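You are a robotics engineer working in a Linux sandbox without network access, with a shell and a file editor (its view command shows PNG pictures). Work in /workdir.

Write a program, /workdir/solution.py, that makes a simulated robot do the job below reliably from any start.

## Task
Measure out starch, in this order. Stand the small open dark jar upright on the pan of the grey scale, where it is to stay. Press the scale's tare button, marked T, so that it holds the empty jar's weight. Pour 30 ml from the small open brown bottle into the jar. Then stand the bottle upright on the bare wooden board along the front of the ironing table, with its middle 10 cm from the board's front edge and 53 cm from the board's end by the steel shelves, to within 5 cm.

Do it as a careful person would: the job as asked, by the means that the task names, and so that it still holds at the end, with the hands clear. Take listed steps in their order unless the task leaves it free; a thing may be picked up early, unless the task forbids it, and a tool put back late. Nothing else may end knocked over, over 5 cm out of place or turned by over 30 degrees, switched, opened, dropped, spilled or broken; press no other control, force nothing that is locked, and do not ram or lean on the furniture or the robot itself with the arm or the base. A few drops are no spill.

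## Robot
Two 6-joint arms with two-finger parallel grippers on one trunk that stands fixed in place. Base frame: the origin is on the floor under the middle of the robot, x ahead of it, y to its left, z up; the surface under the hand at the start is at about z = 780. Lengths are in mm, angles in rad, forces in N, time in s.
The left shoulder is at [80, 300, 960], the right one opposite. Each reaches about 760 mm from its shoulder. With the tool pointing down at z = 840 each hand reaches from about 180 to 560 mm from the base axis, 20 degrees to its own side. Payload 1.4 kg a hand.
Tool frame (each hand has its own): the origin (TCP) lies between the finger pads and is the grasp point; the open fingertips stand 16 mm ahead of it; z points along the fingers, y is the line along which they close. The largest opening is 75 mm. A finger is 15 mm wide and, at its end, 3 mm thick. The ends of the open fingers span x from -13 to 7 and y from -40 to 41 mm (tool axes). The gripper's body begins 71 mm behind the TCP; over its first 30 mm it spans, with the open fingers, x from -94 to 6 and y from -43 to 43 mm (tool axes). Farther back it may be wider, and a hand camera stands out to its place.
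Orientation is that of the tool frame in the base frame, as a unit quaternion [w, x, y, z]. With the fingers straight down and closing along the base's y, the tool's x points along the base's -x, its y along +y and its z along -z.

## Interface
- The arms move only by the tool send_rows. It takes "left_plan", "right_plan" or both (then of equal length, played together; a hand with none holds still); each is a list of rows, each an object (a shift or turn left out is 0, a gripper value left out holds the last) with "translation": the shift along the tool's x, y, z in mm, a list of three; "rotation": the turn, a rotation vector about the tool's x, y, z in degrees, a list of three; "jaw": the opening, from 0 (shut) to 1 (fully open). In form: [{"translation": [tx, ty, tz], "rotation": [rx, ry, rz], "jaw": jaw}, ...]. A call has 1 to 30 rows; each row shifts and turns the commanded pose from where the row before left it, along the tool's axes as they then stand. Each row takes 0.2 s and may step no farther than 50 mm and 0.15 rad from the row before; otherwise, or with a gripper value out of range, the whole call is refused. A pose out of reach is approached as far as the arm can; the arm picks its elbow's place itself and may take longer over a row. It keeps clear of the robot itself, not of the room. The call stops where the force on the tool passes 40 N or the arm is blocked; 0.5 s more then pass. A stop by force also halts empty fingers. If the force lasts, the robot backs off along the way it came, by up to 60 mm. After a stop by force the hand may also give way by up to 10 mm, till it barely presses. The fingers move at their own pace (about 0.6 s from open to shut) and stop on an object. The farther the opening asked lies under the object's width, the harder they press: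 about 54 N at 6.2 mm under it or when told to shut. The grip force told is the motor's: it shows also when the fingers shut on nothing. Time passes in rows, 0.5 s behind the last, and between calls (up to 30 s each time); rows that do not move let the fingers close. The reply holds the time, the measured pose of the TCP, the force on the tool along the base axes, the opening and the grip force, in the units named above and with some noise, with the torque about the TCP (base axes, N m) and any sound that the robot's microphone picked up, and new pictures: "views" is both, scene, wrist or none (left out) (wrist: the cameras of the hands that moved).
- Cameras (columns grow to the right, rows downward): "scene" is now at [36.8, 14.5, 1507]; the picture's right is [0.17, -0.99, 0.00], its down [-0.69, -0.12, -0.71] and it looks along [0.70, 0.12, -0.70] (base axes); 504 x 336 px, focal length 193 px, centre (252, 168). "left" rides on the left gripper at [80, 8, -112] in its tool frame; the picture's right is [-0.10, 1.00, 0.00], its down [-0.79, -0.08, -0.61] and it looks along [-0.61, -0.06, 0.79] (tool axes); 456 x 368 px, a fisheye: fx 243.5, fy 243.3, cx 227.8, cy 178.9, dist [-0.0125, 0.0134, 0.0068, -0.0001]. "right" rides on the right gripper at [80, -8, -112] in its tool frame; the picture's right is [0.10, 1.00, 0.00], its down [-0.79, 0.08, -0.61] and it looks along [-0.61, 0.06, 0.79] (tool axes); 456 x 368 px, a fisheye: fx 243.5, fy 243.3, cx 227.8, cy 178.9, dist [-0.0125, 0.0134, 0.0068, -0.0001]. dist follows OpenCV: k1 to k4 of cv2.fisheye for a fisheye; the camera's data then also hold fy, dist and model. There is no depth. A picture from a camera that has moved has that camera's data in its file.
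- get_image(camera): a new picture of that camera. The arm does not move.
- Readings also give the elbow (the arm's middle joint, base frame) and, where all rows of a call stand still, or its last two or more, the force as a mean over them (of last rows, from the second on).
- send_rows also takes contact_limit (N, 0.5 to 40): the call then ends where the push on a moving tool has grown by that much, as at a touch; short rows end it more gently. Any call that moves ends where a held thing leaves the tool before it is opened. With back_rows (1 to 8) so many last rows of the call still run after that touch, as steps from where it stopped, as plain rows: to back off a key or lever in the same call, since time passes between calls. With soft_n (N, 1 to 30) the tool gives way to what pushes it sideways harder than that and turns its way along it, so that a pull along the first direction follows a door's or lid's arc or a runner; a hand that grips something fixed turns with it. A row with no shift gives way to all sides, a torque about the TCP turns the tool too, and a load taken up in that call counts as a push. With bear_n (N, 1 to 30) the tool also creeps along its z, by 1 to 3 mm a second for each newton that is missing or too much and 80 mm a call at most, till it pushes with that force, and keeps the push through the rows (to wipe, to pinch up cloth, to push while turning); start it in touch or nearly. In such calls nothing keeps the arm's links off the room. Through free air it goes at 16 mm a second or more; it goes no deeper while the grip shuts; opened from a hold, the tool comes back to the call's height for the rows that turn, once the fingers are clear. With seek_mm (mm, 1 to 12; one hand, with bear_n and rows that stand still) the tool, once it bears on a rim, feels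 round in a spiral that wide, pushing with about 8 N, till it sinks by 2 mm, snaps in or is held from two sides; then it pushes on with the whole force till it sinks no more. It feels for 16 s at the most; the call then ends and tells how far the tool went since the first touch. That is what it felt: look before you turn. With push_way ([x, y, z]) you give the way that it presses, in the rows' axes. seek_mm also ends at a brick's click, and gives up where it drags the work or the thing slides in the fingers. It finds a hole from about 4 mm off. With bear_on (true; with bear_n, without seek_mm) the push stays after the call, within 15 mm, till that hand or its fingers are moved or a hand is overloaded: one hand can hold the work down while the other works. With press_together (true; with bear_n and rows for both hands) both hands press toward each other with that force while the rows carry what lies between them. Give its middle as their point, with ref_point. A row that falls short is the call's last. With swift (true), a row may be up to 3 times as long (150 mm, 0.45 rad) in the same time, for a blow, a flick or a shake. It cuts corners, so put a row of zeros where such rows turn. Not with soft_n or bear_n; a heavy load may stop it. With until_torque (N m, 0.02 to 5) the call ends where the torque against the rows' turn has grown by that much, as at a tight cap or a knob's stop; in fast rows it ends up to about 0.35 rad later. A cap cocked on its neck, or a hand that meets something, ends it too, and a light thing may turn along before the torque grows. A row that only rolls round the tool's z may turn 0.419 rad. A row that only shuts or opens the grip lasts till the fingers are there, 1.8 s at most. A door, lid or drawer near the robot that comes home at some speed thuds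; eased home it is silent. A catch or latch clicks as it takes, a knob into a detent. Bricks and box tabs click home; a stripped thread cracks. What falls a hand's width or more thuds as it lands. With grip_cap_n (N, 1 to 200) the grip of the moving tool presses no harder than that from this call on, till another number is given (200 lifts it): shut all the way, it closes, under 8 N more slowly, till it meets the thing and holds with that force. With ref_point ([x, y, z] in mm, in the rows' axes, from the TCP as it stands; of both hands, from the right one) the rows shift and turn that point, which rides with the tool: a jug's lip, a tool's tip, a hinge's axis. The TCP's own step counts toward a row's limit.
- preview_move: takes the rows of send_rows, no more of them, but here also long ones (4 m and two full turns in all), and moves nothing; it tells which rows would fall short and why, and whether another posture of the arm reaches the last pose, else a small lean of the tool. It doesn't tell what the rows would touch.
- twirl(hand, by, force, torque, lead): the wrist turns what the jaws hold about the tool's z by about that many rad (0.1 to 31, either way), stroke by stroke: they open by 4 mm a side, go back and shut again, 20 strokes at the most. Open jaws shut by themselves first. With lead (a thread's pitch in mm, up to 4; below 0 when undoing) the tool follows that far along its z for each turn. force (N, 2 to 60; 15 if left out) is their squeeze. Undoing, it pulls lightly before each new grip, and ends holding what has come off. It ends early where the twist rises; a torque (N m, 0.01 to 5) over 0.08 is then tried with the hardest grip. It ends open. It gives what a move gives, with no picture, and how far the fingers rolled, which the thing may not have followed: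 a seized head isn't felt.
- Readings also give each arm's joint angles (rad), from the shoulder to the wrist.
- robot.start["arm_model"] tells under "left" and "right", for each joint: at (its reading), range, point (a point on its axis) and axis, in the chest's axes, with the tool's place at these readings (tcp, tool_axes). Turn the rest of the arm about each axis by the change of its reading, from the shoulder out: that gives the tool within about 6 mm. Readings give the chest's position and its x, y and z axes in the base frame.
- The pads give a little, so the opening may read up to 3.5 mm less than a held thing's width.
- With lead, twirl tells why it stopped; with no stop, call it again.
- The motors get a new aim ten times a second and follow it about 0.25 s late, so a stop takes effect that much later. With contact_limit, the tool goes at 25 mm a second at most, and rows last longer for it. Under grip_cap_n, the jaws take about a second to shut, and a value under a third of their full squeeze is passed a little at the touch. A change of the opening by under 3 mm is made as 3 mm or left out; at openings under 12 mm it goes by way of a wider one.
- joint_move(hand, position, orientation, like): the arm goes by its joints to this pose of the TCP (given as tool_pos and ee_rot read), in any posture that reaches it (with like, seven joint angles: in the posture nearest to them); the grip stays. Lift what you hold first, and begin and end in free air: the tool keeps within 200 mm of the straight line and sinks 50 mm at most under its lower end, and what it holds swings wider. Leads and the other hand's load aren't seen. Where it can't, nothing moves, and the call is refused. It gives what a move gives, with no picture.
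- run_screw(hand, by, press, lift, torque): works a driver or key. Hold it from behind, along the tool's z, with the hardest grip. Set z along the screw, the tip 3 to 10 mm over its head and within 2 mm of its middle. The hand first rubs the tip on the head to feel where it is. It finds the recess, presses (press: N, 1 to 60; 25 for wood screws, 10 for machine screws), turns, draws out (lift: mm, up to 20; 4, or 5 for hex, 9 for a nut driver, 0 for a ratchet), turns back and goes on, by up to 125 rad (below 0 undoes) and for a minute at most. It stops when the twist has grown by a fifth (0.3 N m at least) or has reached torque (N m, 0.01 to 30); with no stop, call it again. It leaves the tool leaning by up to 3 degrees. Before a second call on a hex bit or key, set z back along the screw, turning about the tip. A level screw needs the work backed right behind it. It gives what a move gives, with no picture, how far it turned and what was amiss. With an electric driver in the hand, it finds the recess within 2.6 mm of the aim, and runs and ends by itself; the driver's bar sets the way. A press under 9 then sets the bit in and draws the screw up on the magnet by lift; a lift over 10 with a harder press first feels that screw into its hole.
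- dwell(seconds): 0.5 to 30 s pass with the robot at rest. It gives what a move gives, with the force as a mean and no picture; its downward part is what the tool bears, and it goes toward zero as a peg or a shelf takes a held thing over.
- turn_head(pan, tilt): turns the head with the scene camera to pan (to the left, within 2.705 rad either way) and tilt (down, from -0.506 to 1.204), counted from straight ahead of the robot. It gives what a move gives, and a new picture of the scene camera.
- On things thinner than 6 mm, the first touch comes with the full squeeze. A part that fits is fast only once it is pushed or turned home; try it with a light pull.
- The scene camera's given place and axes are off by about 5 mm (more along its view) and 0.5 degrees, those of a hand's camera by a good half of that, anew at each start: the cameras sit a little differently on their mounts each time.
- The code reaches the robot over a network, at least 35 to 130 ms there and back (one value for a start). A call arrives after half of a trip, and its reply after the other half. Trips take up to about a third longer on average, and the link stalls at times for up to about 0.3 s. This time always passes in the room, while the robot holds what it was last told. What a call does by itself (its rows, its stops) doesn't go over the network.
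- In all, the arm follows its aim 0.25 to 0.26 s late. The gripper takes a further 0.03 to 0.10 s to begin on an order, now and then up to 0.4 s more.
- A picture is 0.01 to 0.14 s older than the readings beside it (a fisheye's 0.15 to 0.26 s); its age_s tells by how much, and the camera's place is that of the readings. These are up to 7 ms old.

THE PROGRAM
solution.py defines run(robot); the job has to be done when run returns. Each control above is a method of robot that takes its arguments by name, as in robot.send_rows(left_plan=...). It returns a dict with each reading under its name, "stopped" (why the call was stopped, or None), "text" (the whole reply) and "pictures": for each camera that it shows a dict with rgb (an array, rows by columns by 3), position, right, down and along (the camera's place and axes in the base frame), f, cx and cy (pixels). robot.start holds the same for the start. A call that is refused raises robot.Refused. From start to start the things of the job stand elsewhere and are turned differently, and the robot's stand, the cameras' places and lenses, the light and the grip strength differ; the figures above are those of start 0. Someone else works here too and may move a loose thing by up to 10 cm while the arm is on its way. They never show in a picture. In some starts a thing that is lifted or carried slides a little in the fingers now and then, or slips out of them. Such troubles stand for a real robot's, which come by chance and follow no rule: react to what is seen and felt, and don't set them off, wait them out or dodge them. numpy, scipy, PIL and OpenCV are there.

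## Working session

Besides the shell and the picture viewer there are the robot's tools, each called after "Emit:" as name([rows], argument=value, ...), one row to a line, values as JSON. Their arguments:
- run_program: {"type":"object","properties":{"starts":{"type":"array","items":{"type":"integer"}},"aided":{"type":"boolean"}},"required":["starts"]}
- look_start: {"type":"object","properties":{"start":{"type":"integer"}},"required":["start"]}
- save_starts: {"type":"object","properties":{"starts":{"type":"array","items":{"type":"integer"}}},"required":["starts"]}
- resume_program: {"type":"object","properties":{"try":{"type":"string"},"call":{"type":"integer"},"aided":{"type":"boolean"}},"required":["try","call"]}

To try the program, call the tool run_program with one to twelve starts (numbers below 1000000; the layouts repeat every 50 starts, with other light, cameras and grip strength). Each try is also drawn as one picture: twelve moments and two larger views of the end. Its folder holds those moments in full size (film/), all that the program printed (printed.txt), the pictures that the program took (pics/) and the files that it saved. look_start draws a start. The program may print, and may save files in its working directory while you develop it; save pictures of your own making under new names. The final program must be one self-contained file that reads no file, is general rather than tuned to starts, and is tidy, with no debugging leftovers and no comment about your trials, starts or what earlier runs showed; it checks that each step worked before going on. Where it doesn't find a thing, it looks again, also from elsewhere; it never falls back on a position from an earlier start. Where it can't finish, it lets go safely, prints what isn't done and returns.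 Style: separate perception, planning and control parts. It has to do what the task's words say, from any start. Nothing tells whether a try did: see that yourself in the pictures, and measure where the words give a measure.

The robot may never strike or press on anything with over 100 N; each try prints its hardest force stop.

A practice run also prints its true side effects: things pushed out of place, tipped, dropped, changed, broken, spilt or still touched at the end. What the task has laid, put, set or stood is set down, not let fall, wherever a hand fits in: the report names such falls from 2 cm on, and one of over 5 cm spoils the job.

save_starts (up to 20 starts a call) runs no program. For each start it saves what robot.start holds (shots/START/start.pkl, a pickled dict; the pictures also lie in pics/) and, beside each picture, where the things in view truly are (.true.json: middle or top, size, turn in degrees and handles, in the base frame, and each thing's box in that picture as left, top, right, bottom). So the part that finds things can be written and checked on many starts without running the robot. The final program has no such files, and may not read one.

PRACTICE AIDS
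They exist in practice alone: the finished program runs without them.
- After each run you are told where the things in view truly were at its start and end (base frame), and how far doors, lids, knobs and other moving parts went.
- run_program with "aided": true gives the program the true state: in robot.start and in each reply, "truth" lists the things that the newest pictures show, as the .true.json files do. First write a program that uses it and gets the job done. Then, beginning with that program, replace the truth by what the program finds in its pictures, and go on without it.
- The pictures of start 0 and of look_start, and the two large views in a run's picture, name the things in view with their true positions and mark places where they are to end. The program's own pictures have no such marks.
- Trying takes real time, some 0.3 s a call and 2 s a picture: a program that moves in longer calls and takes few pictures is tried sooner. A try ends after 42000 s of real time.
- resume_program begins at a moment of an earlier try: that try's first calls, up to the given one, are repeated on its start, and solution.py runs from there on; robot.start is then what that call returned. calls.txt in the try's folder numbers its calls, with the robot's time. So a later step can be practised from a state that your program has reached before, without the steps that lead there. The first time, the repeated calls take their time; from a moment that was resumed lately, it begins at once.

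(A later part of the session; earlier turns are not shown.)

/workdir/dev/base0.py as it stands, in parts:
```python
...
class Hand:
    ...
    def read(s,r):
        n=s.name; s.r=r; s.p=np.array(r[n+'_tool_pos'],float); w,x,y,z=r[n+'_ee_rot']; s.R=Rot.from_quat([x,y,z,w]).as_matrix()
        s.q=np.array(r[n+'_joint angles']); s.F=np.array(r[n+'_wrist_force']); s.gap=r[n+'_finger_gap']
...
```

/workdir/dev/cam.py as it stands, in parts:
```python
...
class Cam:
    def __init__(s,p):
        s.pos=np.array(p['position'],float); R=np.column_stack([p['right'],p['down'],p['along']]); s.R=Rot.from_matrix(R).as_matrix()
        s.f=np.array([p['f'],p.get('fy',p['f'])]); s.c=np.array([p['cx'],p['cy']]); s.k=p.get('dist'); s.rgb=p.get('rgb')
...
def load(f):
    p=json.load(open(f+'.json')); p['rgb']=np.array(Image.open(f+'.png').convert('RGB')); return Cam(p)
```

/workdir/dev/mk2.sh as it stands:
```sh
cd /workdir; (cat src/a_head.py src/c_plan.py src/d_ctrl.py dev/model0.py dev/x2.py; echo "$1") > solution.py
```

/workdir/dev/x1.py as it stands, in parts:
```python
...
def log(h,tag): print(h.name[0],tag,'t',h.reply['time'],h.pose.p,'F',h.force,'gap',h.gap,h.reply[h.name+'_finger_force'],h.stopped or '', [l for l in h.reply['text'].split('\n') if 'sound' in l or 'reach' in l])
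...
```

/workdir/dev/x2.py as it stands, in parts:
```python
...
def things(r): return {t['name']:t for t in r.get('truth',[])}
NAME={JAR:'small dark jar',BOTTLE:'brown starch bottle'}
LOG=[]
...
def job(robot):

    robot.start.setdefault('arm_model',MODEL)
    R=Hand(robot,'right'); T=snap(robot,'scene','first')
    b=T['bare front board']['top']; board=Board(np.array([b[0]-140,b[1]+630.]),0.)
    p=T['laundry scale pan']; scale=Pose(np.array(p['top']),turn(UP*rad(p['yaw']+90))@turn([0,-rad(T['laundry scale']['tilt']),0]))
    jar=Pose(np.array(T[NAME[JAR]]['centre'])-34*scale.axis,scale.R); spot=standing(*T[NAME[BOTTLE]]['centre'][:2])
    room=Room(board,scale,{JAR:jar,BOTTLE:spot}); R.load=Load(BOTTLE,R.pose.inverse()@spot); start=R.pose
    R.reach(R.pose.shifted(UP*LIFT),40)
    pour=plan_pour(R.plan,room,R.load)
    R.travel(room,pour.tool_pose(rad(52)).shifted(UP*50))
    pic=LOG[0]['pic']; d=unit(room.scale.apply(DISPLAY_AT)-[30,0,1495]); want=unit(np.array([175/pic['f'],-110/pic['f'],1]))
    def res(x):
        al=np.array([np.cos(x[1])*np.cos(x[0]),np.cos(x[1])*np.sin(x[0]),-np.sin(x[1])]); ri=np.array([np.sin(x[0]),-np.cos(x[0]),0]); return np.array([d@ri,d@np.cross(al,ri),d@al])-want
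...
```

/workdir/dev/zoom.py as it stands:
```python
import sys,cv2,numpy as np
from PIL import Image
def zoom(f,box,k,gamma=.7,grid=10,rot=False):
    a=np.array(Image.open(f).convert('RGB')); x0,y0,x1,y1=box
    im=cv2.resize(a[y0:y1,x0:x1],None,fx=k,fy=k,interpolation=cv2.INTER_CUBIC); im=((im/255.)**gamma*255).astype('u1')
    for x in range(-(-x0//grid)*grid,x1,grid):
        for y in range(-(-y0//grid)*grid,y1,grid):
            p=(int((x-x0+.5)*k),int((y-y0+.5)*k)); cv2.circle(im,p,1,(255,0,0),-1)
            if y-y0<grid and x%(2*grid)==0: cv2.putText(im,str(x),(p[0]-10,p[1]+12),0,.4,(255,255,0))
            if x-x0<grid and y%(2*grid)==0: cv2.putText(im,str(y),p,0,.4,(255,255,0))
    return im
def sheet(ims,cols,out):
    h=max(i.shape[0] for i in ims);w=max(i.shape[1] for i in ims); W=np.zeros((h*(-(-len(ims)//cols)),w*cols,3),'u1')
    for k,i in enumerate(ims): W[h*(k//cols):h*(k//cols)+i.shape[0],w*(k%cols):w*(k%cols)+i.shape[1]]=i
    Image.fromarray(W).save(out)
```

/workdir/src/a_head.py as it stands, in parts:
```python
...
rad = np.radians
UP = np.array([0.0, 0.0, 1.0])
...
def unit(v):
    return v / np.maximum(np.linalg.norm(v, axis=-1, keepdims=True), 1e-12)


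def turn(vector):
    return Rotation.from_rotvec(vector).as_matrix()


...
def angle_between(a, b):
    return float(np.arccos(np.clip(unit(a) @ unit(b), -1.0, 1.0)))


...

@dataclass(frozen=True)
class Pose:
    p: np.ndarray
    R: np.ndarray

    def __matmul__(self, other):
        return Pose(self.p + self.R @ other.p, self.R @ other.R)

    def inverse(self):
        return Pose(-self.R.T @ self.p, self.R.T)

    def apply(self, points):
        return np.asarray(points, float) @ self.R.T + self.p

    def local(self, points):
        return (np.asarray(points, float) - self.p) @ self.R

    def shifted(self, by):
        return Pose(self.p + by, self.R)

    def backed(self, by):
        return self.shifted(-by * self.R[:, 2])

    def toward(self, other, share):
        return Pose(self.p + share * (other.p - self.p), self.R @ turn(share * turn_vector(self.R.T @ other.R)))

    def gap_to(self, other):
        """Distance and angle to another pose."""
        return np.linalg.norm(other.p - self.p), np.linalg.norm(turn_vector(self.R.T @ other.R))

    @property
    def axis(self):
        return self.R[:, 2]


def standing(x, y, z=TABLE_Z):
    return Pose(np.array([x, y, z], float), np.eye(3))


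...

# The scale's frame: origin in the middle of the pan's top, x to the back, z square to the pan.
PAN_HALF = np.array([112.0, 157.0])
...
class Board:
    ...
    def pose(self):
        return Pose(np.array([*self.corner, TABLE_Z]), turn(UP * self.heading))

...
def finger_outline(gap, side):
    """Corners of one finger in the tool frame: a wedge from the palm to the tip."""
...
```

View /workdir/v/a.png

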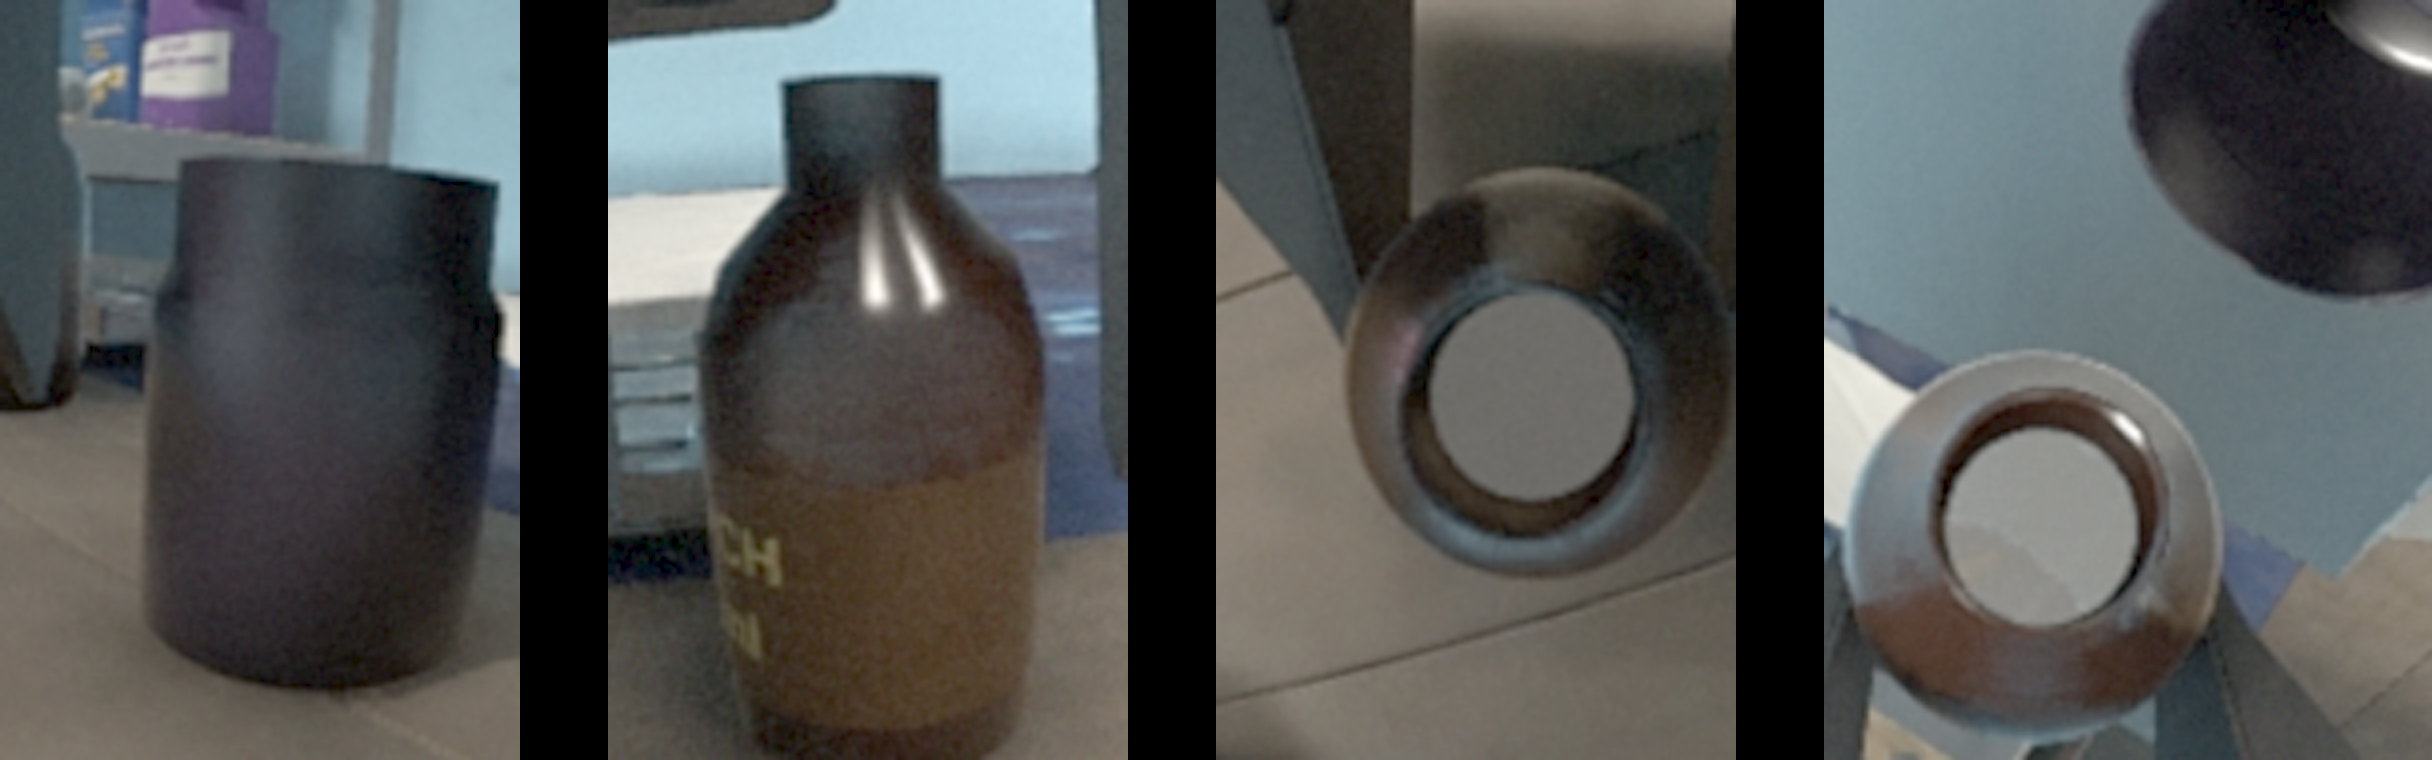

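```bash
cd /workdir; cp src/a_head.py dev/a_head_old.py; python3 - <<'E'
s=open('src/a_head.py').read()
a=s.index('@dataclass(frozen=True)\nclass Vessel'); b=s.index('# The scale\'s frame')
s=s[:a]+'''@dataclass(frozen=True)
class Vessel:
    """An open solid of revolution; its pose has the origin in the middle of its foot.

    Body and neck are convex, each given as (radius, height) from below; bore is the neck's inner radius."""
    name: str
    body: tuple
    neck: tuple
    bore: float

    @property
    def height(self):
        return self.neck[-1][1]

    @property
    def radius(self):
        return max(r for r, _ in self.body)

    @property
    def mouth(self):
        return self.neck[-1][0]

    def surface(self):
        return rings(self.body + self.neck, 12)


def rings(profile, count):
    """Points on level circles round the z axis, for each (radius, height)."""
    angles = np.arange(count) * 2 * np.pi / count
    around = np.column_stack([np.cos(angles), np.sin(angles), np.zeros(count)])
    return np.concatenate([around * r + UP * z for r, z in profile])


JAR = Vessel("jar", ((23.0, 0.0), (25.0, 4.0), (25.0, 48.0), (22.5, 54.0)), ((22.5, 54.0), (22.5, 68.0)), 21.0)
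BOTTLE = Vessel("bottle", ((22.0, 0.0), (24.0, 4.0), (24.0, 62.0), (21.0, 72.0), (10.5, 85.0)),
                ((10.5, 85.0), (10.5, 98.0)), 9.3)

'''+s[b:]
open('src/a_head.py','w').write(s)
E
cat > src/b1_view.py <<'E'
# ======================================================================================
# Perception
# ======================================================================================

class View:
    """One picture with its camera: projection, rays, and the colour gradient for finding edges."""

    def __init__(self, picture):
        axes = np.column_stack([picture["right"], picture["down"], picture["along"]])
        self.pose = Pose(np.array(picture["position"], float), Rotation.from_matrix(axes).as_matrix())
        self.focal = np.array([picture["f"], picture.get("fy", picture["f"])])
        self.centre = np.array([picture["cx"], picture["cy"]])
        self.fisheye = picture.get("dist")
        self.rgb = np.asarray(picture["rgb"], np.float32)
        self.tone = np.log(self.rgb + 20.0)
        self.clear = np.pad(np.ones(np.subtract(self.rgb.shape[:2], 4), np.uint8), 2)
        self._slopes = {}

    def _warp(self, angle):
        return 1.0 + sum(k * angle ** (2 * i + 2) for i, k in enumerate(self.fisheye))

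    def project(self, points):
        local = self.pose.local(points)
        if self.fisheye is None:
            return local[..., :2] / np.maximum(local[..., 2:], 1.0) * self.focal + self.centre
        radius = np.maximum(np.hypot(local[..., :1], local[..., 1:2]), 1e-9)
        angle = np.minimum(np.arctan2(radius, local[..., 2:]), 1.5)
        return local[..., :2] / radius * angle * self._warp(angle) * self.focal + self.centre

    def rays(self, pixels):
        flat = (np.asarray(pixels, float) - self.centre) / self.focal
        radius = np.maximum(np.linalg.norm(flat, axis=-1, keepdims=True), 1e-9)
        angle = np.arctan(radius)
        if self.fisheye is not None:
            for _ in range(8):
                angle = radius / self._warp(angle)
        return np.concatenate([flat / radius * np.sin(angle), np.cos(angle)], axis=-1) @ self.pose.R.T

    def on_plane(self, pixels, point, normal=UP):
        rays = self.rays(pixels)
        return self.pose.p + rays * (((point - self.pose.p) @ normal) / (rays @ normal))[..., None]

    def hide(self, points, margin=9):
        """Leave out the part of the picture that a convex body covers."""
        corners = np.asarray(points, float)
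        spans = corners[:, None, None] + np.linspace(0.0, 1.0, 6)[:, None] * (corners - corners[:, None])[:, :, None]
        hull = cv2.convexHull(np.round(self.project(spans.reshape(-1, 3))).astype(np.int32))
        cv2.fillPoly(self.clear, [hull], 0)
        cv2.polylines(self.clear, [hull], True, 0, margin)

    def shows(self, pixels):
        return sample(self.clear, pixels, cv2.INTER_NEAREST) > 0

    def slope(self, pixels, direction, blur):
        """How the tone of each colour rises along a direction, per pixel of blur."""
        if blur not in self._slopes:
            soft = cv2.GaussianBlur(self.tone, (0, 0), blur)
            self._slopes[blur] = [blur * cv2.Sobel(soft, cv2.CV_32F, *order, scale=0.125) for order in ((1, 0), (0, 1))]
        right, down = (sample(image, pixels) for image in self._slopes[blur])
        return right * direction[..., :1] + down * direction[..., 1:]

    def edge(self, pixels, normals, blur):
        """Strength of an edge square to the normals; changes along the edge count against it."""
        across = np.linalg.norm(self.slope(pixels, normals, blur), axis=-1)
        along = np.linalg.norm(self.slope(pixels, normals[..., ::-1] * [1, -1], blur), axis=-1)
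        return np.maximum(across - along, 0.0)

    def trace(self, pose, edges):
        """Pixels and normals of model edges at a pose."""
        pixels = self.project(pose.apply(edges[:, 0]))
        ahead = self.project(pose.apply(edges[:, 0] + 0.5 * edges[:, 1]))
        return pixels, unit(ahead - pixels)[:, ::-1] * [1, -1]


def sample(image, pixels, method=cv2.INTER_LINEAR):
    flat = np.asarray(pixels, np.float32).reshape(-1, 2)
    grid = np.pad(flat, ((0, -len(flat) % 1024), (0, 0))).reshape(-1, 1024, 2)
    values = cv2.remap(image, grid, None, method).reshape(grid.size // 2, *image.shape[2:])
    return values[:len(flat)].reshape(*np.shape(pixels)[:-1], *image.shape[2:])


def edges_along(corners, spacing):
    """Model edges along a polyline: an array of (point, direction) pairs."""
    corners = np.asarray(corners, float)
    steps = np.diff(corners, axis=0)
    along = np.concatenate([[0.0], np.cumsum(np.linalg.norm(steps, axis=1))])
    places = np.arange(spacing / 2, along[-1], spacing)
    index = np.searchsorted(along, places) - 1
    directions = unit(steps)[index]
    return np.stack([corners[index] + directions * (places - along[index])[:, None], directions], axis=1)


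def circle_edges(radius, height, spacing):
    points = rings([(radius, height)], 72)
    return edges_along([*points, points[0]], spacing)


def vessel_edges(vessel, eye, spacing, mouth=True):
    """The outline of a vessel as seen from a point in its own frame, and the edges of its mouth."""
    look = unit(UP * vessel.height / 2 - eye)
    right = unit(np.cross(look, UP + [1e-3, 2e-3, 0.0]))

    def flat(points):
        offsets = points - eye
        return (1000.0 * offsets @ np.column_stack([right, np.cross(look, right)]) / (offsets @ look)[:, None]).astype(np.float32)

    def depth_in(hull, edges):
        return np.array([cv2.pointPolygonTest(flat(hull), point.tolist(), True) for point in flat(edges[:, 0])])

    def hull_of(points):
        return points[cv2.convexHull(flat(points), returnPoints=False)[:, 0]]

    body, neck = (hull_of(rings(part, 60)) for part in (vessel.body, vessel.neck))
    found = []
    for own, other in ((body, neck), (neck, body)):
        edges = edges_along([*own, own[0]], spacing)
        found.append(edges[depth_in(other, edges) < -1.0])
    if mouth and eye[2] > vessel.height + 20.0:
        rim, throat = (circle_edges(vessel.bore, z, spacing) for _, z in vessel.neck[::-1])
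        outside = unit(np.column_stack([rim[:, 0, :2], np.zeros(len(rim))]))
        found.append(rim[(outside @ unit(eye - UP * vessel.height) > 0.0) | (depth_in(body, rim) > 10.0)])
        if vessel is BOTTLE:
            found.append(throat[depth_in(hull_of(rim[:, 0]), throat) > 5.0])
    return np.concatenate(found)


FAINT_EDGE = 0.06


def agreement(view, pixels, normals, blur=0.9):
    """How well edges of the picture follow a traced model, 0 to 1; hidden parts count as faint."""
    strength = view.edge(pixels, normals, blur)
    return np.where(view.shows(pixels), strength / (strength + FAINT_EDGE), 0.2).mean(axis=-1)


def fit_edges(view, model, pose, spread, reaches):
    """Move a pose till the model's edges lie on those of the picture.

    model gives the edges for an eye in its frame; spread is how far the pose may be expected to shift along and
    turn about its own axes. Returns the pose and its agreement."""
    spread = np.asarray(spread, float)
    free = np.flatnonzero(spread)

    def moved(amounts):
        change = np.zeros(6)
        change[free] = amounts * spread[free]
        return pose @ Pose(change[:3], turn(change[3:]))

    amounts = np.zeros(len(free))
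    for reach in reaches:
        edges = model(moved(amounts).local(view.pose.p))
        pixels, normals = view.trace(moved(amounts), edges)
        offsets = np.arange(-reach, reach + 0.1, 0.25)
        probes = pixels[:, None] + offsets[:, None] * normals[:, None]
        strength = view.edge(probes, normals[:, None], 0.9) * view.shows(probes)
        peaks = (strength[:, 1:-1] >= strength[:, :-2]) & (strength[:, 1:-1] > strength[:, 2:])
        merit = peaks * strength[:, 1:-1] / (strength[:, 1:-1] + FAINT_EDGE) * np.exp(-(offsets[1:-1] / reach) ** 2)
        weights = merit.max(axis=1) * view.shows(pixels)
        targets = pixels + normals * offsets[1 + merit.argmax(axis=1)][:, None]
        trust = max(0.2 * reach, 0.5)

        def misfit(values):
            off = np.sum((view.project(moved(values).apply(edges[:, 0])) - targets) * normals, axis=1)
            return np.concatenate([weights * np.sign(off) * np.sqrt(np.log1p((off / trust) ** 2)), values])

        amounts = least_squares(misfit, amounts, method="lm", max_nfev=40).x
    best = moved(amounts)
    return best, float(agreement(view, *view.trace(best, model(best.local(view.pose.p)))))


E
cat > dev/common.py <<'E'
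import sys,pickle,glob,json,time
for f in ['a_head']+sorted(g[7:-3] for g in glob.glob('../src/b*.py'))+['c_plan']: exec(open(f'../src/{f}.py').read())
from zoom import sheet
import cam
np.set_printoptions(precision=1,suppress=True,linewidth=170)
NAME={JAR:'small dark jar',BOTTLE:'brown starch bottle'}
def scale_of(T):
    p=T['laundry scale pan']; return Pose(np.array(p['top']),turn(UP*rad(p['yaw']+90))@turn([0,-rad(T['laundry scale']['tilt']),0]))
def draw(view,items,box=None,k=3,g=.6,text=''):
    a=view.rgb.copy(); a[view.clear==0]*=[1,.75,.75]
    if box is None: box=(0,0,a.shape[1],a.shape[0])
    x0,y0,x1,y1=[int(v) for v in box]; a=np.pad(a,((300,300),(300,300),(0,0)))[y0+300:y1+300,x0+300:x1+300]
    a=((np.clip(cv2.resize(a,None,fx=k,fy=k,interpolation=cv2.INTER_CUBIC),0,255)/255.)**g*255).astype('u1')
    for px,col in items:
        for p in (px-[x0,y0]+.5)*k-.5: cv2.circle(a,(int(round(p[0]*8)),int(round(p[1]*8))),8,col,-1,cv2.LINE_AA,3)
    cv2.putText(a,text,(3,12),0,.42,(255,255,0)); return a
def around(px,h): c=(px.min(0)+px.max(0))/2; return (*(c-h),*(c+h))
def hand_view(e):
    v=View(e['pic']); tool=Pose(*e['pose'])
    for s in(-1,1): v.hide(tool.apply(finger_outline(e['gap'],s)))
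    return v
E
cat > dev/t12.py <<'E'
from common import *
ims=[]
for s in (0,9,13,17):
    L=pickle.load(open(f'../runs/005_start{s}/log.pkl','rb'))
    for i,V in ((1,JAR),(3,JAR),(8,JAR),(16,BOTTLE),(17,BOTTLE),(24,BOTTLE),(26,BOTTLE)):
        e=L[i]; v=hand_view(e); P=standing(*(np.array(e['truth'][NAME[V]]['centre'])-UP*V.height/2)); t=time.time()
        model=lambda eye: vessel_edges(V,eye,3.0)
        Q,a=fit_edges(v,model,P,[10,10,10,.06,.06,0],(16,12,8,5,3,2,2)); px=v.trace(Q,model(Q.local(v.pose.p)))[0]
        print(s,i,Q.apply(UP*V.height/2)-P.apply(UP*V.height/2),'%.1f deg %.2f %.2fs'%(np.degrees(angle_between(Q.axis,UP)),a,time.time()-t))
        ims.append(draw(v,[(px,(0,255,0))],around(px,np.array([65,95])),2.1,text='%.2f'%a))
sheet(ims,7,'../v/a.png')
E
cd dev; python3 t12.py
```

```text
0 1 [ 4.7 -1.5 -1.5] 2.3 deg 0.72 0.11s
0 3 [ 6.4 -3.3  1.9] 2.0 deg 0.64 0.08s
0 8 [ 3.6 -5.2 -6.1] 1.0 deg 0.82 0.09s
0 16 [ 3.6  1.  -2.4] 4.6 deg 0.65 0.09s
0 17 [1.5 1.  0.2] 3.9 deg 0.70 0.09s
0 24 [3.1 1.3 0.4] 1.0 deg 0.64 0.09s
0 26 [3.  3.2 4.8] 1.8 deg 0.66 0.09s
9 1 [1.8 5.9 1.7] 2.7 deg 0.74 0.09s
9 3 [-0.6  3.2  2.5] 1.8 deg 0.67 0.07s
9 8 [ 4.2  1.9 -0.3] 2.7 deg 0.80 0.09s
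9 16 [10.5  1.9  2.7] 4.8 deg 0.66 0.09s
9 17 [6.7 4.8 4. ] 4.5 deg 0.71 0.08s
9 24 [ 2.7 -6.  -5.6] 3.1 deg 0.48 0.09s
9 26 [ 0.3 -2.4 -6.6] 5.5 deg 0.25 0.11s
13 1 [-1.8  9.7  9.9] 2.6 deg 0.75 0.10s
13 3 [-2.1  4.5  9.1] 3.2 deg 0.73 0.08s
13 8 [12.6  3.7  4.7] 4.9 deg 0.75 0.09s
13 16 [ 9.  -4.7  0.6] 3.2 deg 0.62 0.09s
13 17 [ 6.7 -2.5  1.9] 1.6 deg 0.66 0.08s
13 24 [-5.3  4.9 -0.8] 4.3 deg 0.57 0.09s
13 26 [-4.   0.4  4.4] 3.6 deg 0.64 0.08s
17 1 [  6.9   0.4 -10.4] 2.6 deg 0.75 0.09s
17 3 [ 5.9  1.3 -6.8] 0.6 deg 0.70 0.08s
17 8 [  8.    0.9 -12.9] 1.0 deg 0.80 0.11s
17 16 [3.8 2.8 2.2] 1.6 deg 0.65 0.08s
17 17 [1.4 0.7 3.6] 1.3 deg 0.68 0.07s
17 24 [  3.1  -2.9 -10. ] 4.8 deg 0.36 0.11s
17 26 [ 2.6  1.  -1.6] 5.5 deg 0.24 0.11s
```

View /workdir/v/a.png

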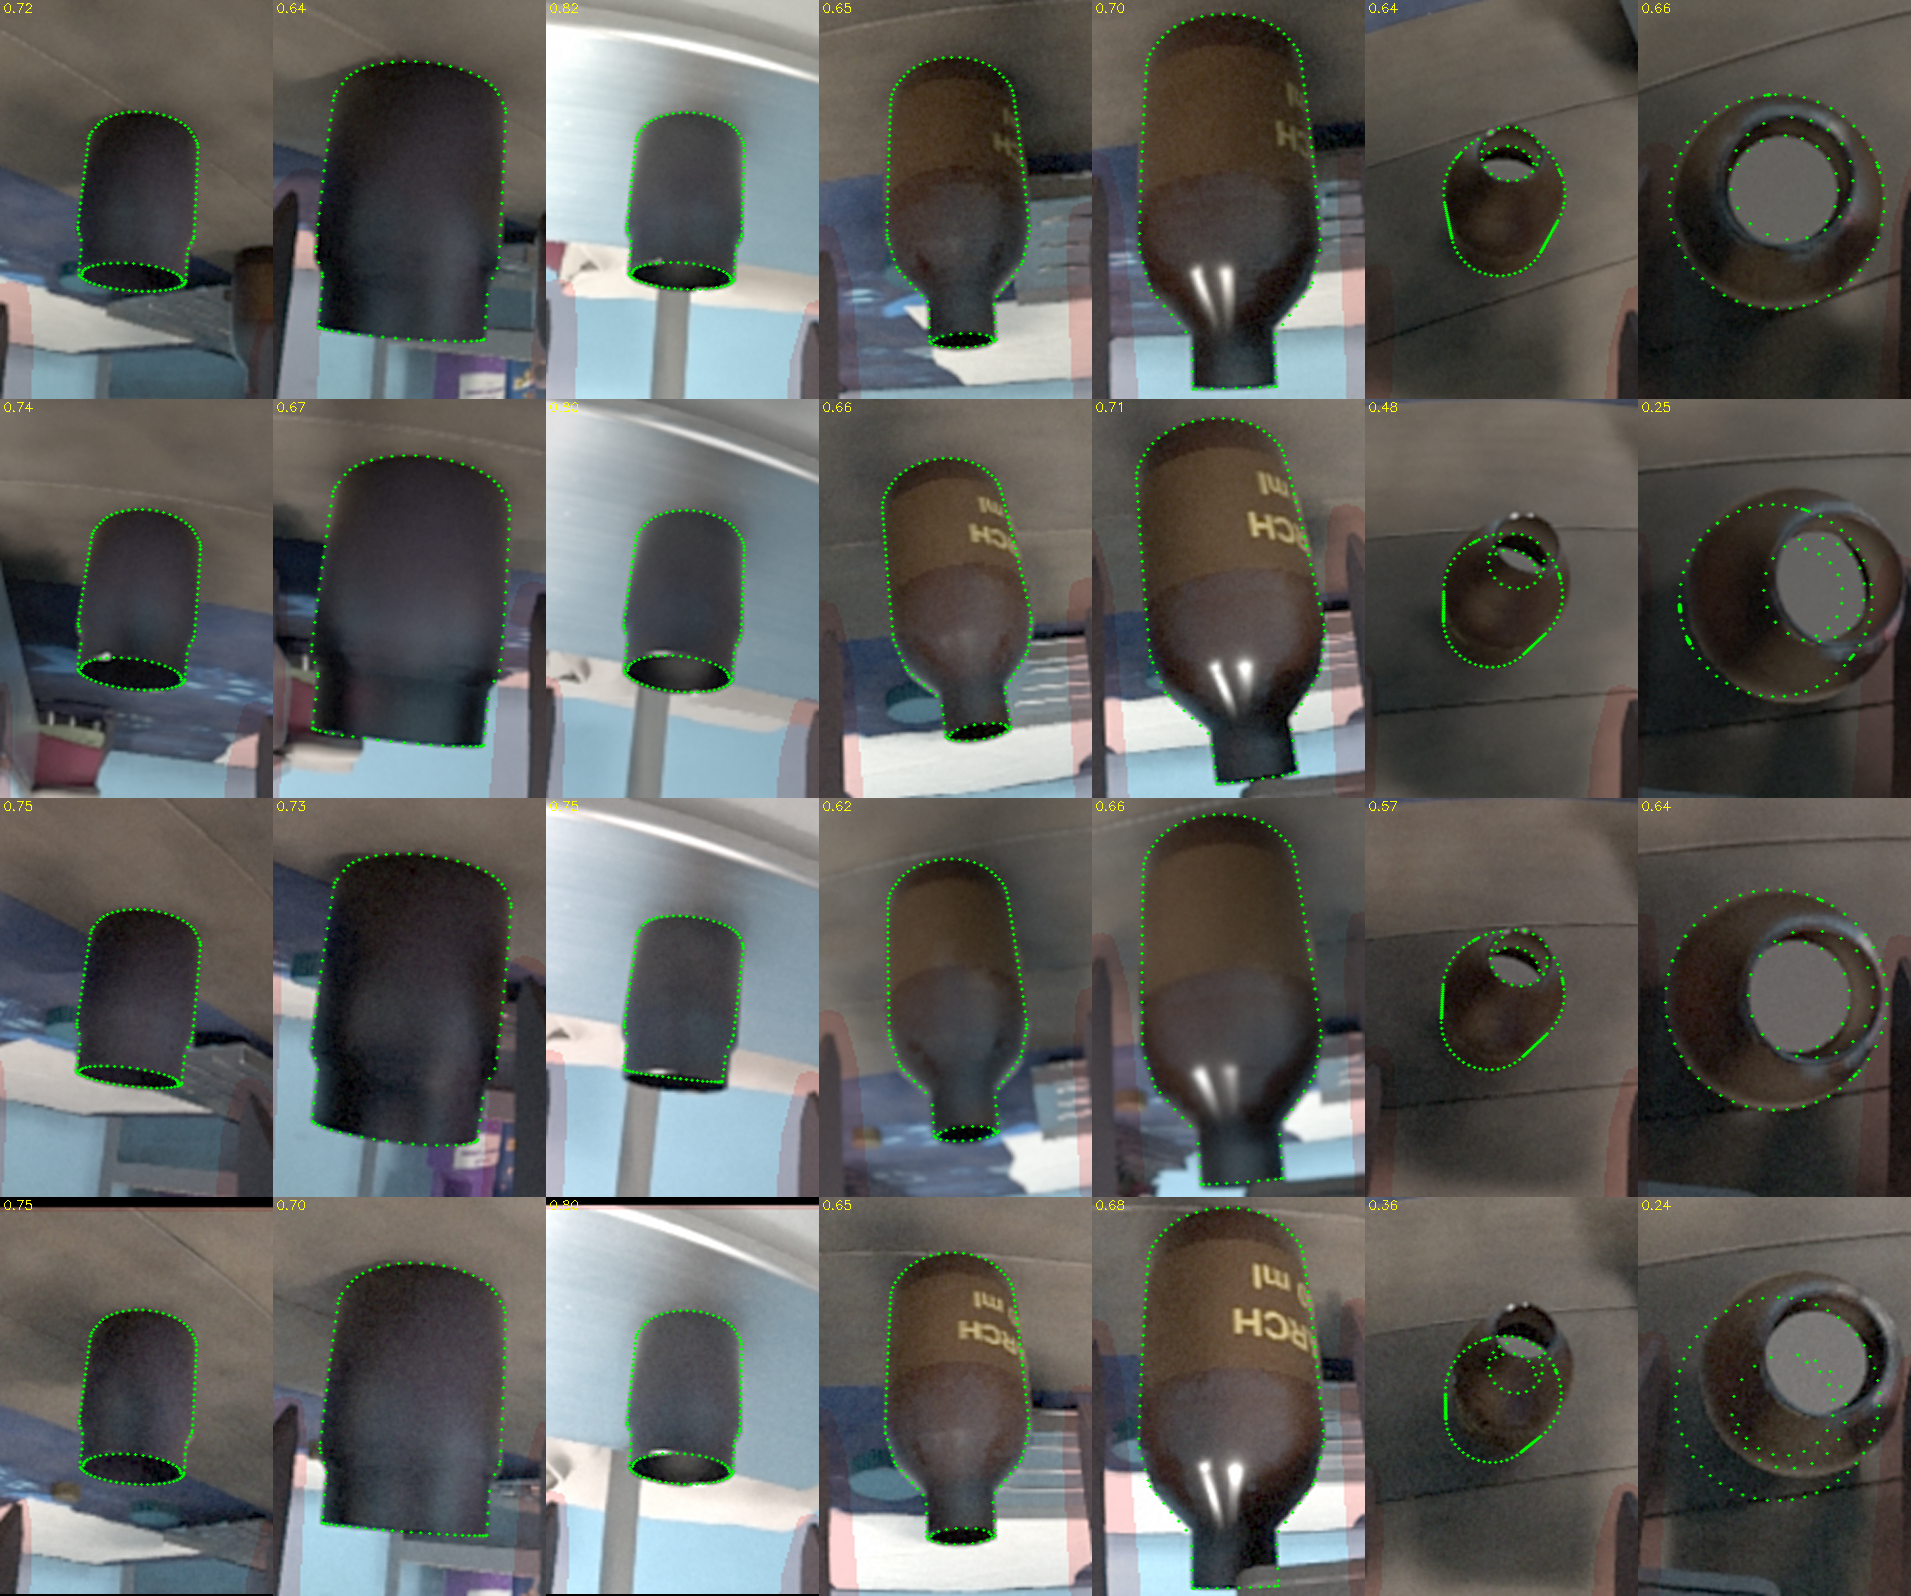

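```bash
cd /workdir; python3 - <<'E'
s=open('src/b1_view.py').read()
s=s.replace('''def edges_along(corners, spacing):
    """Model edges along a polyline: an array of (point, direction) pairs."""
    corners = np.asarray(corners, float)
    steps = np.diff(corners, axis=0)
    along = np.concatenate([[0.0], np.cumsum(np.linalg.norm(steps, axis=1))])
    places = np.arange(spacing / 2, along[-1], spacing)
    index = np.searchsorted(along, places) - 1
    directions = unit(steps)[index]
    return np.stack([corners[index] + directions * (places - along[index])[:, None], directions], axis=1)


def circle_edges(radius, height, spacing):
    points = rings([(radius, height)], 72)
    return edges_along([*points, points[0]], spacing)
''','''def edges_along(corners, eye, spacing):
    """Model edges along a polyline, evenly spaced as an eye sees them: an array of (point, direction) pairs."""
    corners = np.asarray(corners, float)
    steps = np.diff(corners, axis=0)
    lengths = np.linalg.norm(np.cross(steps, unit(corners[1:] - eye)), axis=1) + 1e-6
    along = np.concatenate([[0.0], np.cumsum(lengths)])
    places = np.arange(spacing / 2, along[-1], spacing)
    index = np.searchsorted(along, places) - 1
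    points = corners[index] + steps[index] * ((places - along[index]) / lengths[index])[:, None]
    return np.stack([points, unit(steps)[index]], axis=1)


def circle_edges(radius, height, eye, spacing):
    points = rings([(radius, height)], 72)
    return edges_along([*points, points[0]], eye, spacing)
''')
s=s.replace("edges_along([*own, own[0]], spacing)","edges_along([*own, own[0]], eye, spacing)").replace("circle_edges(vessel.bore, z, spacing)","circle_edges(vessel.bore, z, eye, spacing)")
s=s.replace("if vessel is BOTTLE:","if vessel.bore < vessel.radius / 2:")
s+='''def grid(*spans):
    """All points of a box, with a (reach, step) for each axis."""
    ticks = [np.arange(-(reach // step), reach // step + 1) * step for reach, step in spans]
    return np.stack(np.meshgrid(*ticks, indexing="ij"), axis=-1).reshape(-1, len(spans))


def try_shifts(view, model, pose, shifts, blur):
    """The model's agreement with the picture for each of some small shifts of its pose."""
    edges = model(pose.local(view.pose.p))
    pixels = view.project(pose.apply(edges[:, 0]) + shifts[:, None])
    return agreement(view, pixels, view.trace(pose, edges)[1], blur)


def best_few(points, scores, count, apart):
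    """Indices of the best-scored points that lie apart from each other."""
    scores, chosen = np.array(scores), []
    while len(chosen) < count and scores.max() > -np.inf:
        chosen.append(scores.argmax())
        scores[np.linalg.norm(points - points[chosen[-1]], axis=1) < apart] = -np.inf
    return chosen


def close_look(view, vessel, guess, reach, lean=0.07):
    """Pose and agreement of a vessel near a guess, from a hand's camera."""
    middle = guess.apply(UP * vessel.height / 2)
    look = unit(middle - view.pose.p)
    across = unit(np.cross(look, view.pose.R[:, 1]))
    step = np.linalg.norm(middle - view.pose.p) / 100.0
    shifts = grid((reach, step), (reach, step), (min(reach, 18.0), 3.5 * step)) @ [across, np.cross(look, across), look]
    scores = try_shifts(view, lambda eye: vessel_edges(vessel, eye, 4.5), guess, shifts, 1.6)
    fits = []
    for index in best_few(shifts, scores, 4, 3.8 * step):
        centred = standing(0.0, 0.0, vessel.height / 2)
        pose, score = fit_edges(view, lambda eye: vessel_edges(vessel, eye + centred.p, 2.5) - [centred.p, 0 * UP],
                                guess.shifted(shifts[index]) @ centred, [10, 10, 10, lean, lean, 0], (6, 4, 3, 2, 2))
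        fits.append((pose @ centred.inverse(), score))
    return max(fits, key=lambda fit: fit[1])


'''
open('src/b1_view.py','w').write(s)
E
cat > dev/t13.py <<'E'
from common import *
ims=[];D=[]
for s in (0,9,13,17):
    L=pickle.load(open(f'../runs/005_start{s}/log.pkl','rb'))
    for i,e in enumerate(L):
      if e['cam']=='scene': continue
      for V in (JAR,BOTTLE):
        if V.name in e['tag'] or (V is JAR and e['tag'] in('tare70','prepour','pour55','pour72','pour80')) or (V is BOTTLE and e['tag'] in('prepour','pour72','pour80')):
            v=hand_view(e); P=standing(*(np.array(e['truth'][NAME[V]]['centre'])-UP*V.height/2)); t=time.time()
            if V is BOTTLE and 'pour' in e['tag']: P=Pose(*e['pose'])@load
            if V is JAR and 'pour' in e['tag']: v.hide((Pose(*e['pose'])@load).apply(rings([(24,0),(24,65),(10,98)],8)))
            Q,a=close_look(v,V,P,22); px=v.trace(Q,vessel_edges(V,Q.local(v.pose.p),2.5))[0]
            if e['tag']=='held bottle': load=Pose(*e['pose']).inverse()@Q
            D.append((s,i,V.name,Q.p,Q.R,a))
            H=Pose(*e['pose']).inverse()@Q
            print(s,i,e['tag'],V.name,Q.apply(UP*V.height/2)-P.apply(UP*V.height/2),'%.1f deg %.2f %.2fs'%(np.degrees(angle_between(Q.axis,P.axis)),a,time.time()-t),'| in hand',H.apply(UP*44),np.round(H.axis*100))
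            if i in(24,25,26,28) or 'pour' in e['tag'] and e['tag']!='pour55' and (V is JAR or e['tag']=='pour72'): ims.append(draw(v,[(px,(0,255,0))],around(px,np.array([75,75])),1.6,text='%d %d %.2f'%(s,i,a)))
sheet(ims,8,'../v/a.png'); pickle.dump(D,open('fits.pkl','wb'))
E
cd dev; python3 t13.py | awk '$1==9 || $1==17'
```

```text
9 1 pre jar jar [1.3 5.8 2. ] 2.3 deg 0.74 0.28s | in hand [ 0.6  4.6 95.6] [-72.  -3. -70.]
9 2 near jar jar [1.9 3.4 3.5] 3.2 deg 0.72 0.30s | in hand [-3.   2.2 42.6] [-71.  -5. -70.]
9 3 at jar jar [-0.3  3.2  2.3] 2.1 deg 0.72 0.28s | in hand [-1.9  1.7 -3. ] [-72.  -3. -69.]
9 4 shut jar jar [0.3 3.8 3.9] 1.7 deg 0.48 0.28s | in hand [-4.4  1.5 -3.7] [-71.  -3. -70.]
9 5 held jar jar [0.4 4.  4.7] 2.7 deg 0.52 0.29s | in hand [-5.   1.1 -2.5] [-72.  -4. -69.]
9 6 over jar jar [0.1 1.5 0.7] 3.1 deg 0.53 0.29s | in hand [-4.4  1.5 -3.5] [-71.  -5. -70.]
9 7 left jar jar [0.5 1.4 2.4] 4.2 deg 0.78 0.29s | in hand [-1.3  3.3 -5.5] [-65.  -2. -76.]
9 8 after jar jar [ 4.   1.8 -0.1] 2.6 deg 0.79 0.27s | in hand [-1.3  2.8 94.3] [-68.  -1. -74.]
9 9 tare70 jar [ 6.3 -4.5  3. ] 3.8 deg 0.85 0.26s | in hand [-148.8   17.4   72.8] [-61.  -3. -79.]
9 15 pre bottle bottle [ 8.7 -3.   3. ] 3.8 deg 0.62 0.28s | in hand [-5.7 -3.  99.4] [-49.   6. -87.]
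9 16 near bottle bottle [10.3  2.   2.8] 4.4 deg 0.67 0.32s | in hand [-7.3  0.  50.4] [-51.   8. -86.]
9 17 at bottle bottle [6.9 4.7 3.9] 4.5 deg 0.72 0.35s | in hand [-6.9  3.7  4.8] [-51.   8. -86.]
9 18 shut bottle bottle [10.1  5.2  1.8] 3.9 deg 0.44 0.31s | in hand [-7.9  1.9  7.7] [-56.   2. -83.]
9 19 held bottle bottle [4.6 4.4 3.6] 4.1 deg 0.47 0.31s | in hand [-4.2  2.1  4.1] [-44.   1. -90.]
9 20 over bottle bottle [ 2.5 -1.7  3.1] 3.6 deg 0.49 0.34s | in hand [-5.   2.3  4.4] [-46.   4. -89.]
9 21 left bottle bottle [ 3.9 -2.6  2. ] 4.6 deg 0.68 0.37s | in hand [-5.7  5.4  4.3] [-50.   8. -86.]
9 22 after bottle bottle [  3.7 -10.1   1.6] 4.5 deg 0.67 0.29s | in hand [ -6.9  -1.6 102.6] [-52.   8. -85.]
9 24 pre bottle bottle [ 2.6 -6.5  5.2] 2.8 deg 0.61 0.30s | in hand [ 8.1  3.6 90.4] [ 61.   6. -79.]
9 25 near bottle bottle [ 0.8 -6.2  6.9] 2.7 deg 0.60 0.38s | in hand [ 7.8  5.2 39. ] [ 61.   5. -79.]
9 26 at bottle bottle [ 0.2 -6.1  8.2] 2.4 deg 0.56 0.39s | in hand [ 6.5  4.6 -5.2] [ 62.   5. -78.]
9 27 shut bottle bottle [ 1.4 -7.5  4.5] 0.8 deg 0.46 0.38s | in hand [ 4.7  4.5 -2. ] [ 62.   2. -79.]
9 28 held bottle bottle [ 0.1 -6.1  9.8] 1.9 deg 0.48 0.36s | in hand [ 5.2  3.5 -5.9] [ 64.   3. -77.]
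9 29 prepour jar [-0.2 -3.   0.2] 5.9 deg 0.80 0.33s | in hand [38.2 75.8 21.4] [ 11. -61. -79.]
9 29 prepour bottle [ 2.2  1.3 -1.7] 1.1 deg 0.46 0.42s | in hand [ 4.8  2.7 -3. ] [ 63.   4. -77.]
9 30 pour55 jar [-3.4 -4.4 -0.5] 6.7 deg 0.71 0.40s | in hand [ 44.9  52.4 -13.4] [  9. -63. -77.]
9 46 pour72 jar [-2.6 -0.7 -4.3] 6.5 deg 0.58 0.47s | in hand [ 52.   57.1 -18. ] [-12. -77. -62.]
9 46 pour72 bottle [-0.1 -0.6 -0.9] 0.9 deg 0.49 0.38s | in hand [ 5.8  4.4 -5.8] [ 64.   1. -76.]
9 64 pour80 jar [-3.6 -4.  -1.9] 3.4 deg 0.63 0.46s | in hand [ 58.4  55.7 -28. ] [-25. -83. -49.]
9 64 pour80 bottle [ 0.2  0.3 -0.6] 1.0 deg 0.49 0.41s | in hand [ 5.2  3.8 -5.4] [ 65.   3. -76.]
9 88 over bottle bottle [ 1.8 -7.8  4.1] 0.8 deg 0.43 0.38s | in hand [ 4.2  4.1 -2.2] [ 63.   1. -78.]
9 89 left bottle bottle [ 0.1 -5.7  8.5] 2.4 deg 0.54 0.38s | in hand [ 7.3  2.9 -6.4] [ 64.   2. -77.]
9 90 after bottle bottle [ 2.8 -4.7  1.8] 3.4 deg 0.59 0.33s | in hand [ 3.3  2.4 96.6] [ 65.   3. -76.]
17 1 pre jar jar [  7.    0.5 -10.4] 2.6 deg 0.75 0.27s | in hand [  5.   -4.4 106. ] [-74.   0. -67.]
17 2 near jar jar [ 8.   0.1 -8.2] 2.5 deg 0.77 0.30s | in hand [-0.1 -5.  55.3] [-74.   1. -68.]
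17 3 at jar jar [ 6.   1.4 -6.9] 0.2 deg 0.71 0.29s | in hand [ 3.  -2.6  8.3] [-71.  -0. -70.]
17 4 shut jar jar [ 5.9  1.2 -6.3] 3.6 deg 0.56 0.31s | in hand [3.2 0.2 7.4] [-69.  -5. -72.]
17 5 held jar jar [ 6.4  1.6 -5.3] 1.0 deg 0.56 0.32s | in hand [3.  0.9 7.7] [-72.  -1. -69.]
17 6 over jar jar [ 7.8  3.1 -9.2] 2.0 deg 0.63 0.32s | in hand [2.7 1.3 9.4] [-69.   0. -73.]
17 7 left jar jar [ 7.7  3.3 -8.8] 2.9 deg 0.82 0.32s | in hand [1.8 2.6 8.6] [-70.   2. -72.]
17 8 after jar jar [  8.    0.9 -12.8] 1.4 deg 0.80 0.37s | in hand [  3.4   1.  106.7] [-74.   2. -68.]
17 9 tare70 jar [11.9 -6.3 -9.9] 2.9 deg 0.79 0.28s | in hand [-143.    14.7   87.9] [-52.   1. -86.]
17 15 pre bottle bottle [4.9 2.1 0.4] 1.5 deg 0.66 0.31s | in hand [ -2.7   2.5 100. ] [-51.  -3. -86.]
17 16 near bottle bottle [4.3 2.8 2.1] 1.8 deg 0.65 0.35s | in hand [-3.   1.4 47.5] [-52.  -2. -85.]
17 17 at bottle bottle [1.5 0.7 3.5] 1.4 deg 0.70 0.35s | in hand [-3.7  0.6 -0.9] [-49.  -2. -87.]
17 18 shut bottle bottle [ 8.4  1.3 -3.1] 0.9 deg 0.47 0.34s | in hand [-6.7 -1.2  7.3] [-50.   2. -87.]
17 19 held bottle bottle [4.6 1.3 3. ] 2.7 deg 0.48 0.31s | in hand [-5.8  0.1  1.5] [-53.   0. -85.]
17 20 over bottle bottle [ 7.  -9.9 -0.7] 0.3 deg 0.49 0.34s | in hand [-7.1 -0.9  7.6] [-50.   1. -87.]
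17 21 left bottle bottle [ 1.9 -5.3  3.6] 2.8 deg 0.67 0.36s | in hand [-4.8 -1.1  1.3] [-48.   0. -88.]
17 22 after bottle bottle [ 7.  -7.1  4.1] 1.1 deg 0.63 0.33s | in hand [-8.2  0.4 99.5] [-53.  -1. -85.]
17 24 pre bottle bottle [ 8.7 -8.1 -0.6] 1.4 deg 0.59 0.33s | in hand [  9.5   6.  100.9] [ 60.  -0. -80.]
17 25 near bottle bottle [ 8.2 -7.2  0.7] 1.8 deg 0.61 0.40s | in hand [12.5  5.3 43.9] [ 59.  -1. -81.]
17 26 at bottle bottle [ 6.1 -5.7  0.5] 1.0 deg 0.61 0.40s | in hand [7.  3.3 2. ] [ 63.   0. -78.]
17 27 shut bottle bottle [ 5.4 -5.2 -0.6] 1.6 deg 0.50 0.40s | in hand [6.4 0.3 2.4] [ 63.   1. -77.]
17 28 held bottle bottle [ 6.1 -4.9 -0.4] 2.3 deg 0.49 0.36s | in hand [5.8 0.1 2.6] [ 64.   2. -77.]
17 29 prepour jar [-3.  -3.7 -7. ] 1.3 deg 0.77 0.40s | in hand [66.2 47.9 45.2] [-15. -39. -91.]
17 29 prepour bottle [-0.9 -1.7 -0.1] 2.5 deg 0.52 0.37s | in hand [7.3 1.5 2.1] [ 61.  -1. -79.]
17 30 pour55 jar [-1.8 -0.7 -7.5] 2.9 deg 0.67 0.46s | in hand [59.4 32.9  6.1] [-17. -39. -91.]
17 46 pour72 jar [ -1.5   2.2 -10.1] 2.2 deg 0.62 0.47s | in hand [70.5 34.1  0.8] [-43. -47. -77.]
17 46 pour72 bottle [ 0.6  0.2 -3.2] 3.6 deg 0.58 0.40s | in hand [7.5 1.2 5.5] [ 59.  -1. -81.]
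17 64 pour80 jar [ -1.3   3.5 -10.9] 1.7 deg 0.60 0.51s | in hand [75.8 35.1 -2.8] [-55. -48. -68.]
17 64 pour80 bottle [-0.  -1.7 -2. ] 3.5 deg 0.58 0.36s | in hand [8.5 1.2 3. ] [ 59.  -0. -81.]
17 88 over bottle bottle [ 6.2 -6.1 -4.2] 2.3 deg 0.47 0.35s | in hand [5.8 2.5 6.8] [ 60.  -3. -80.]
17 89 left bottle bottle [ 5.1 -4.5 -0.7] 1.3 deg 0.60 0.35s | in hand [7.3 0.7 3.8] [ 61.  -1. -79.]
17 90 after bottle bottle [ 9.6 -7.3 -1.1] 0.6 deg 0.56 0.28s | in hand [  9.1   1.7 104.2] [ 63.  -2. -78.]
```

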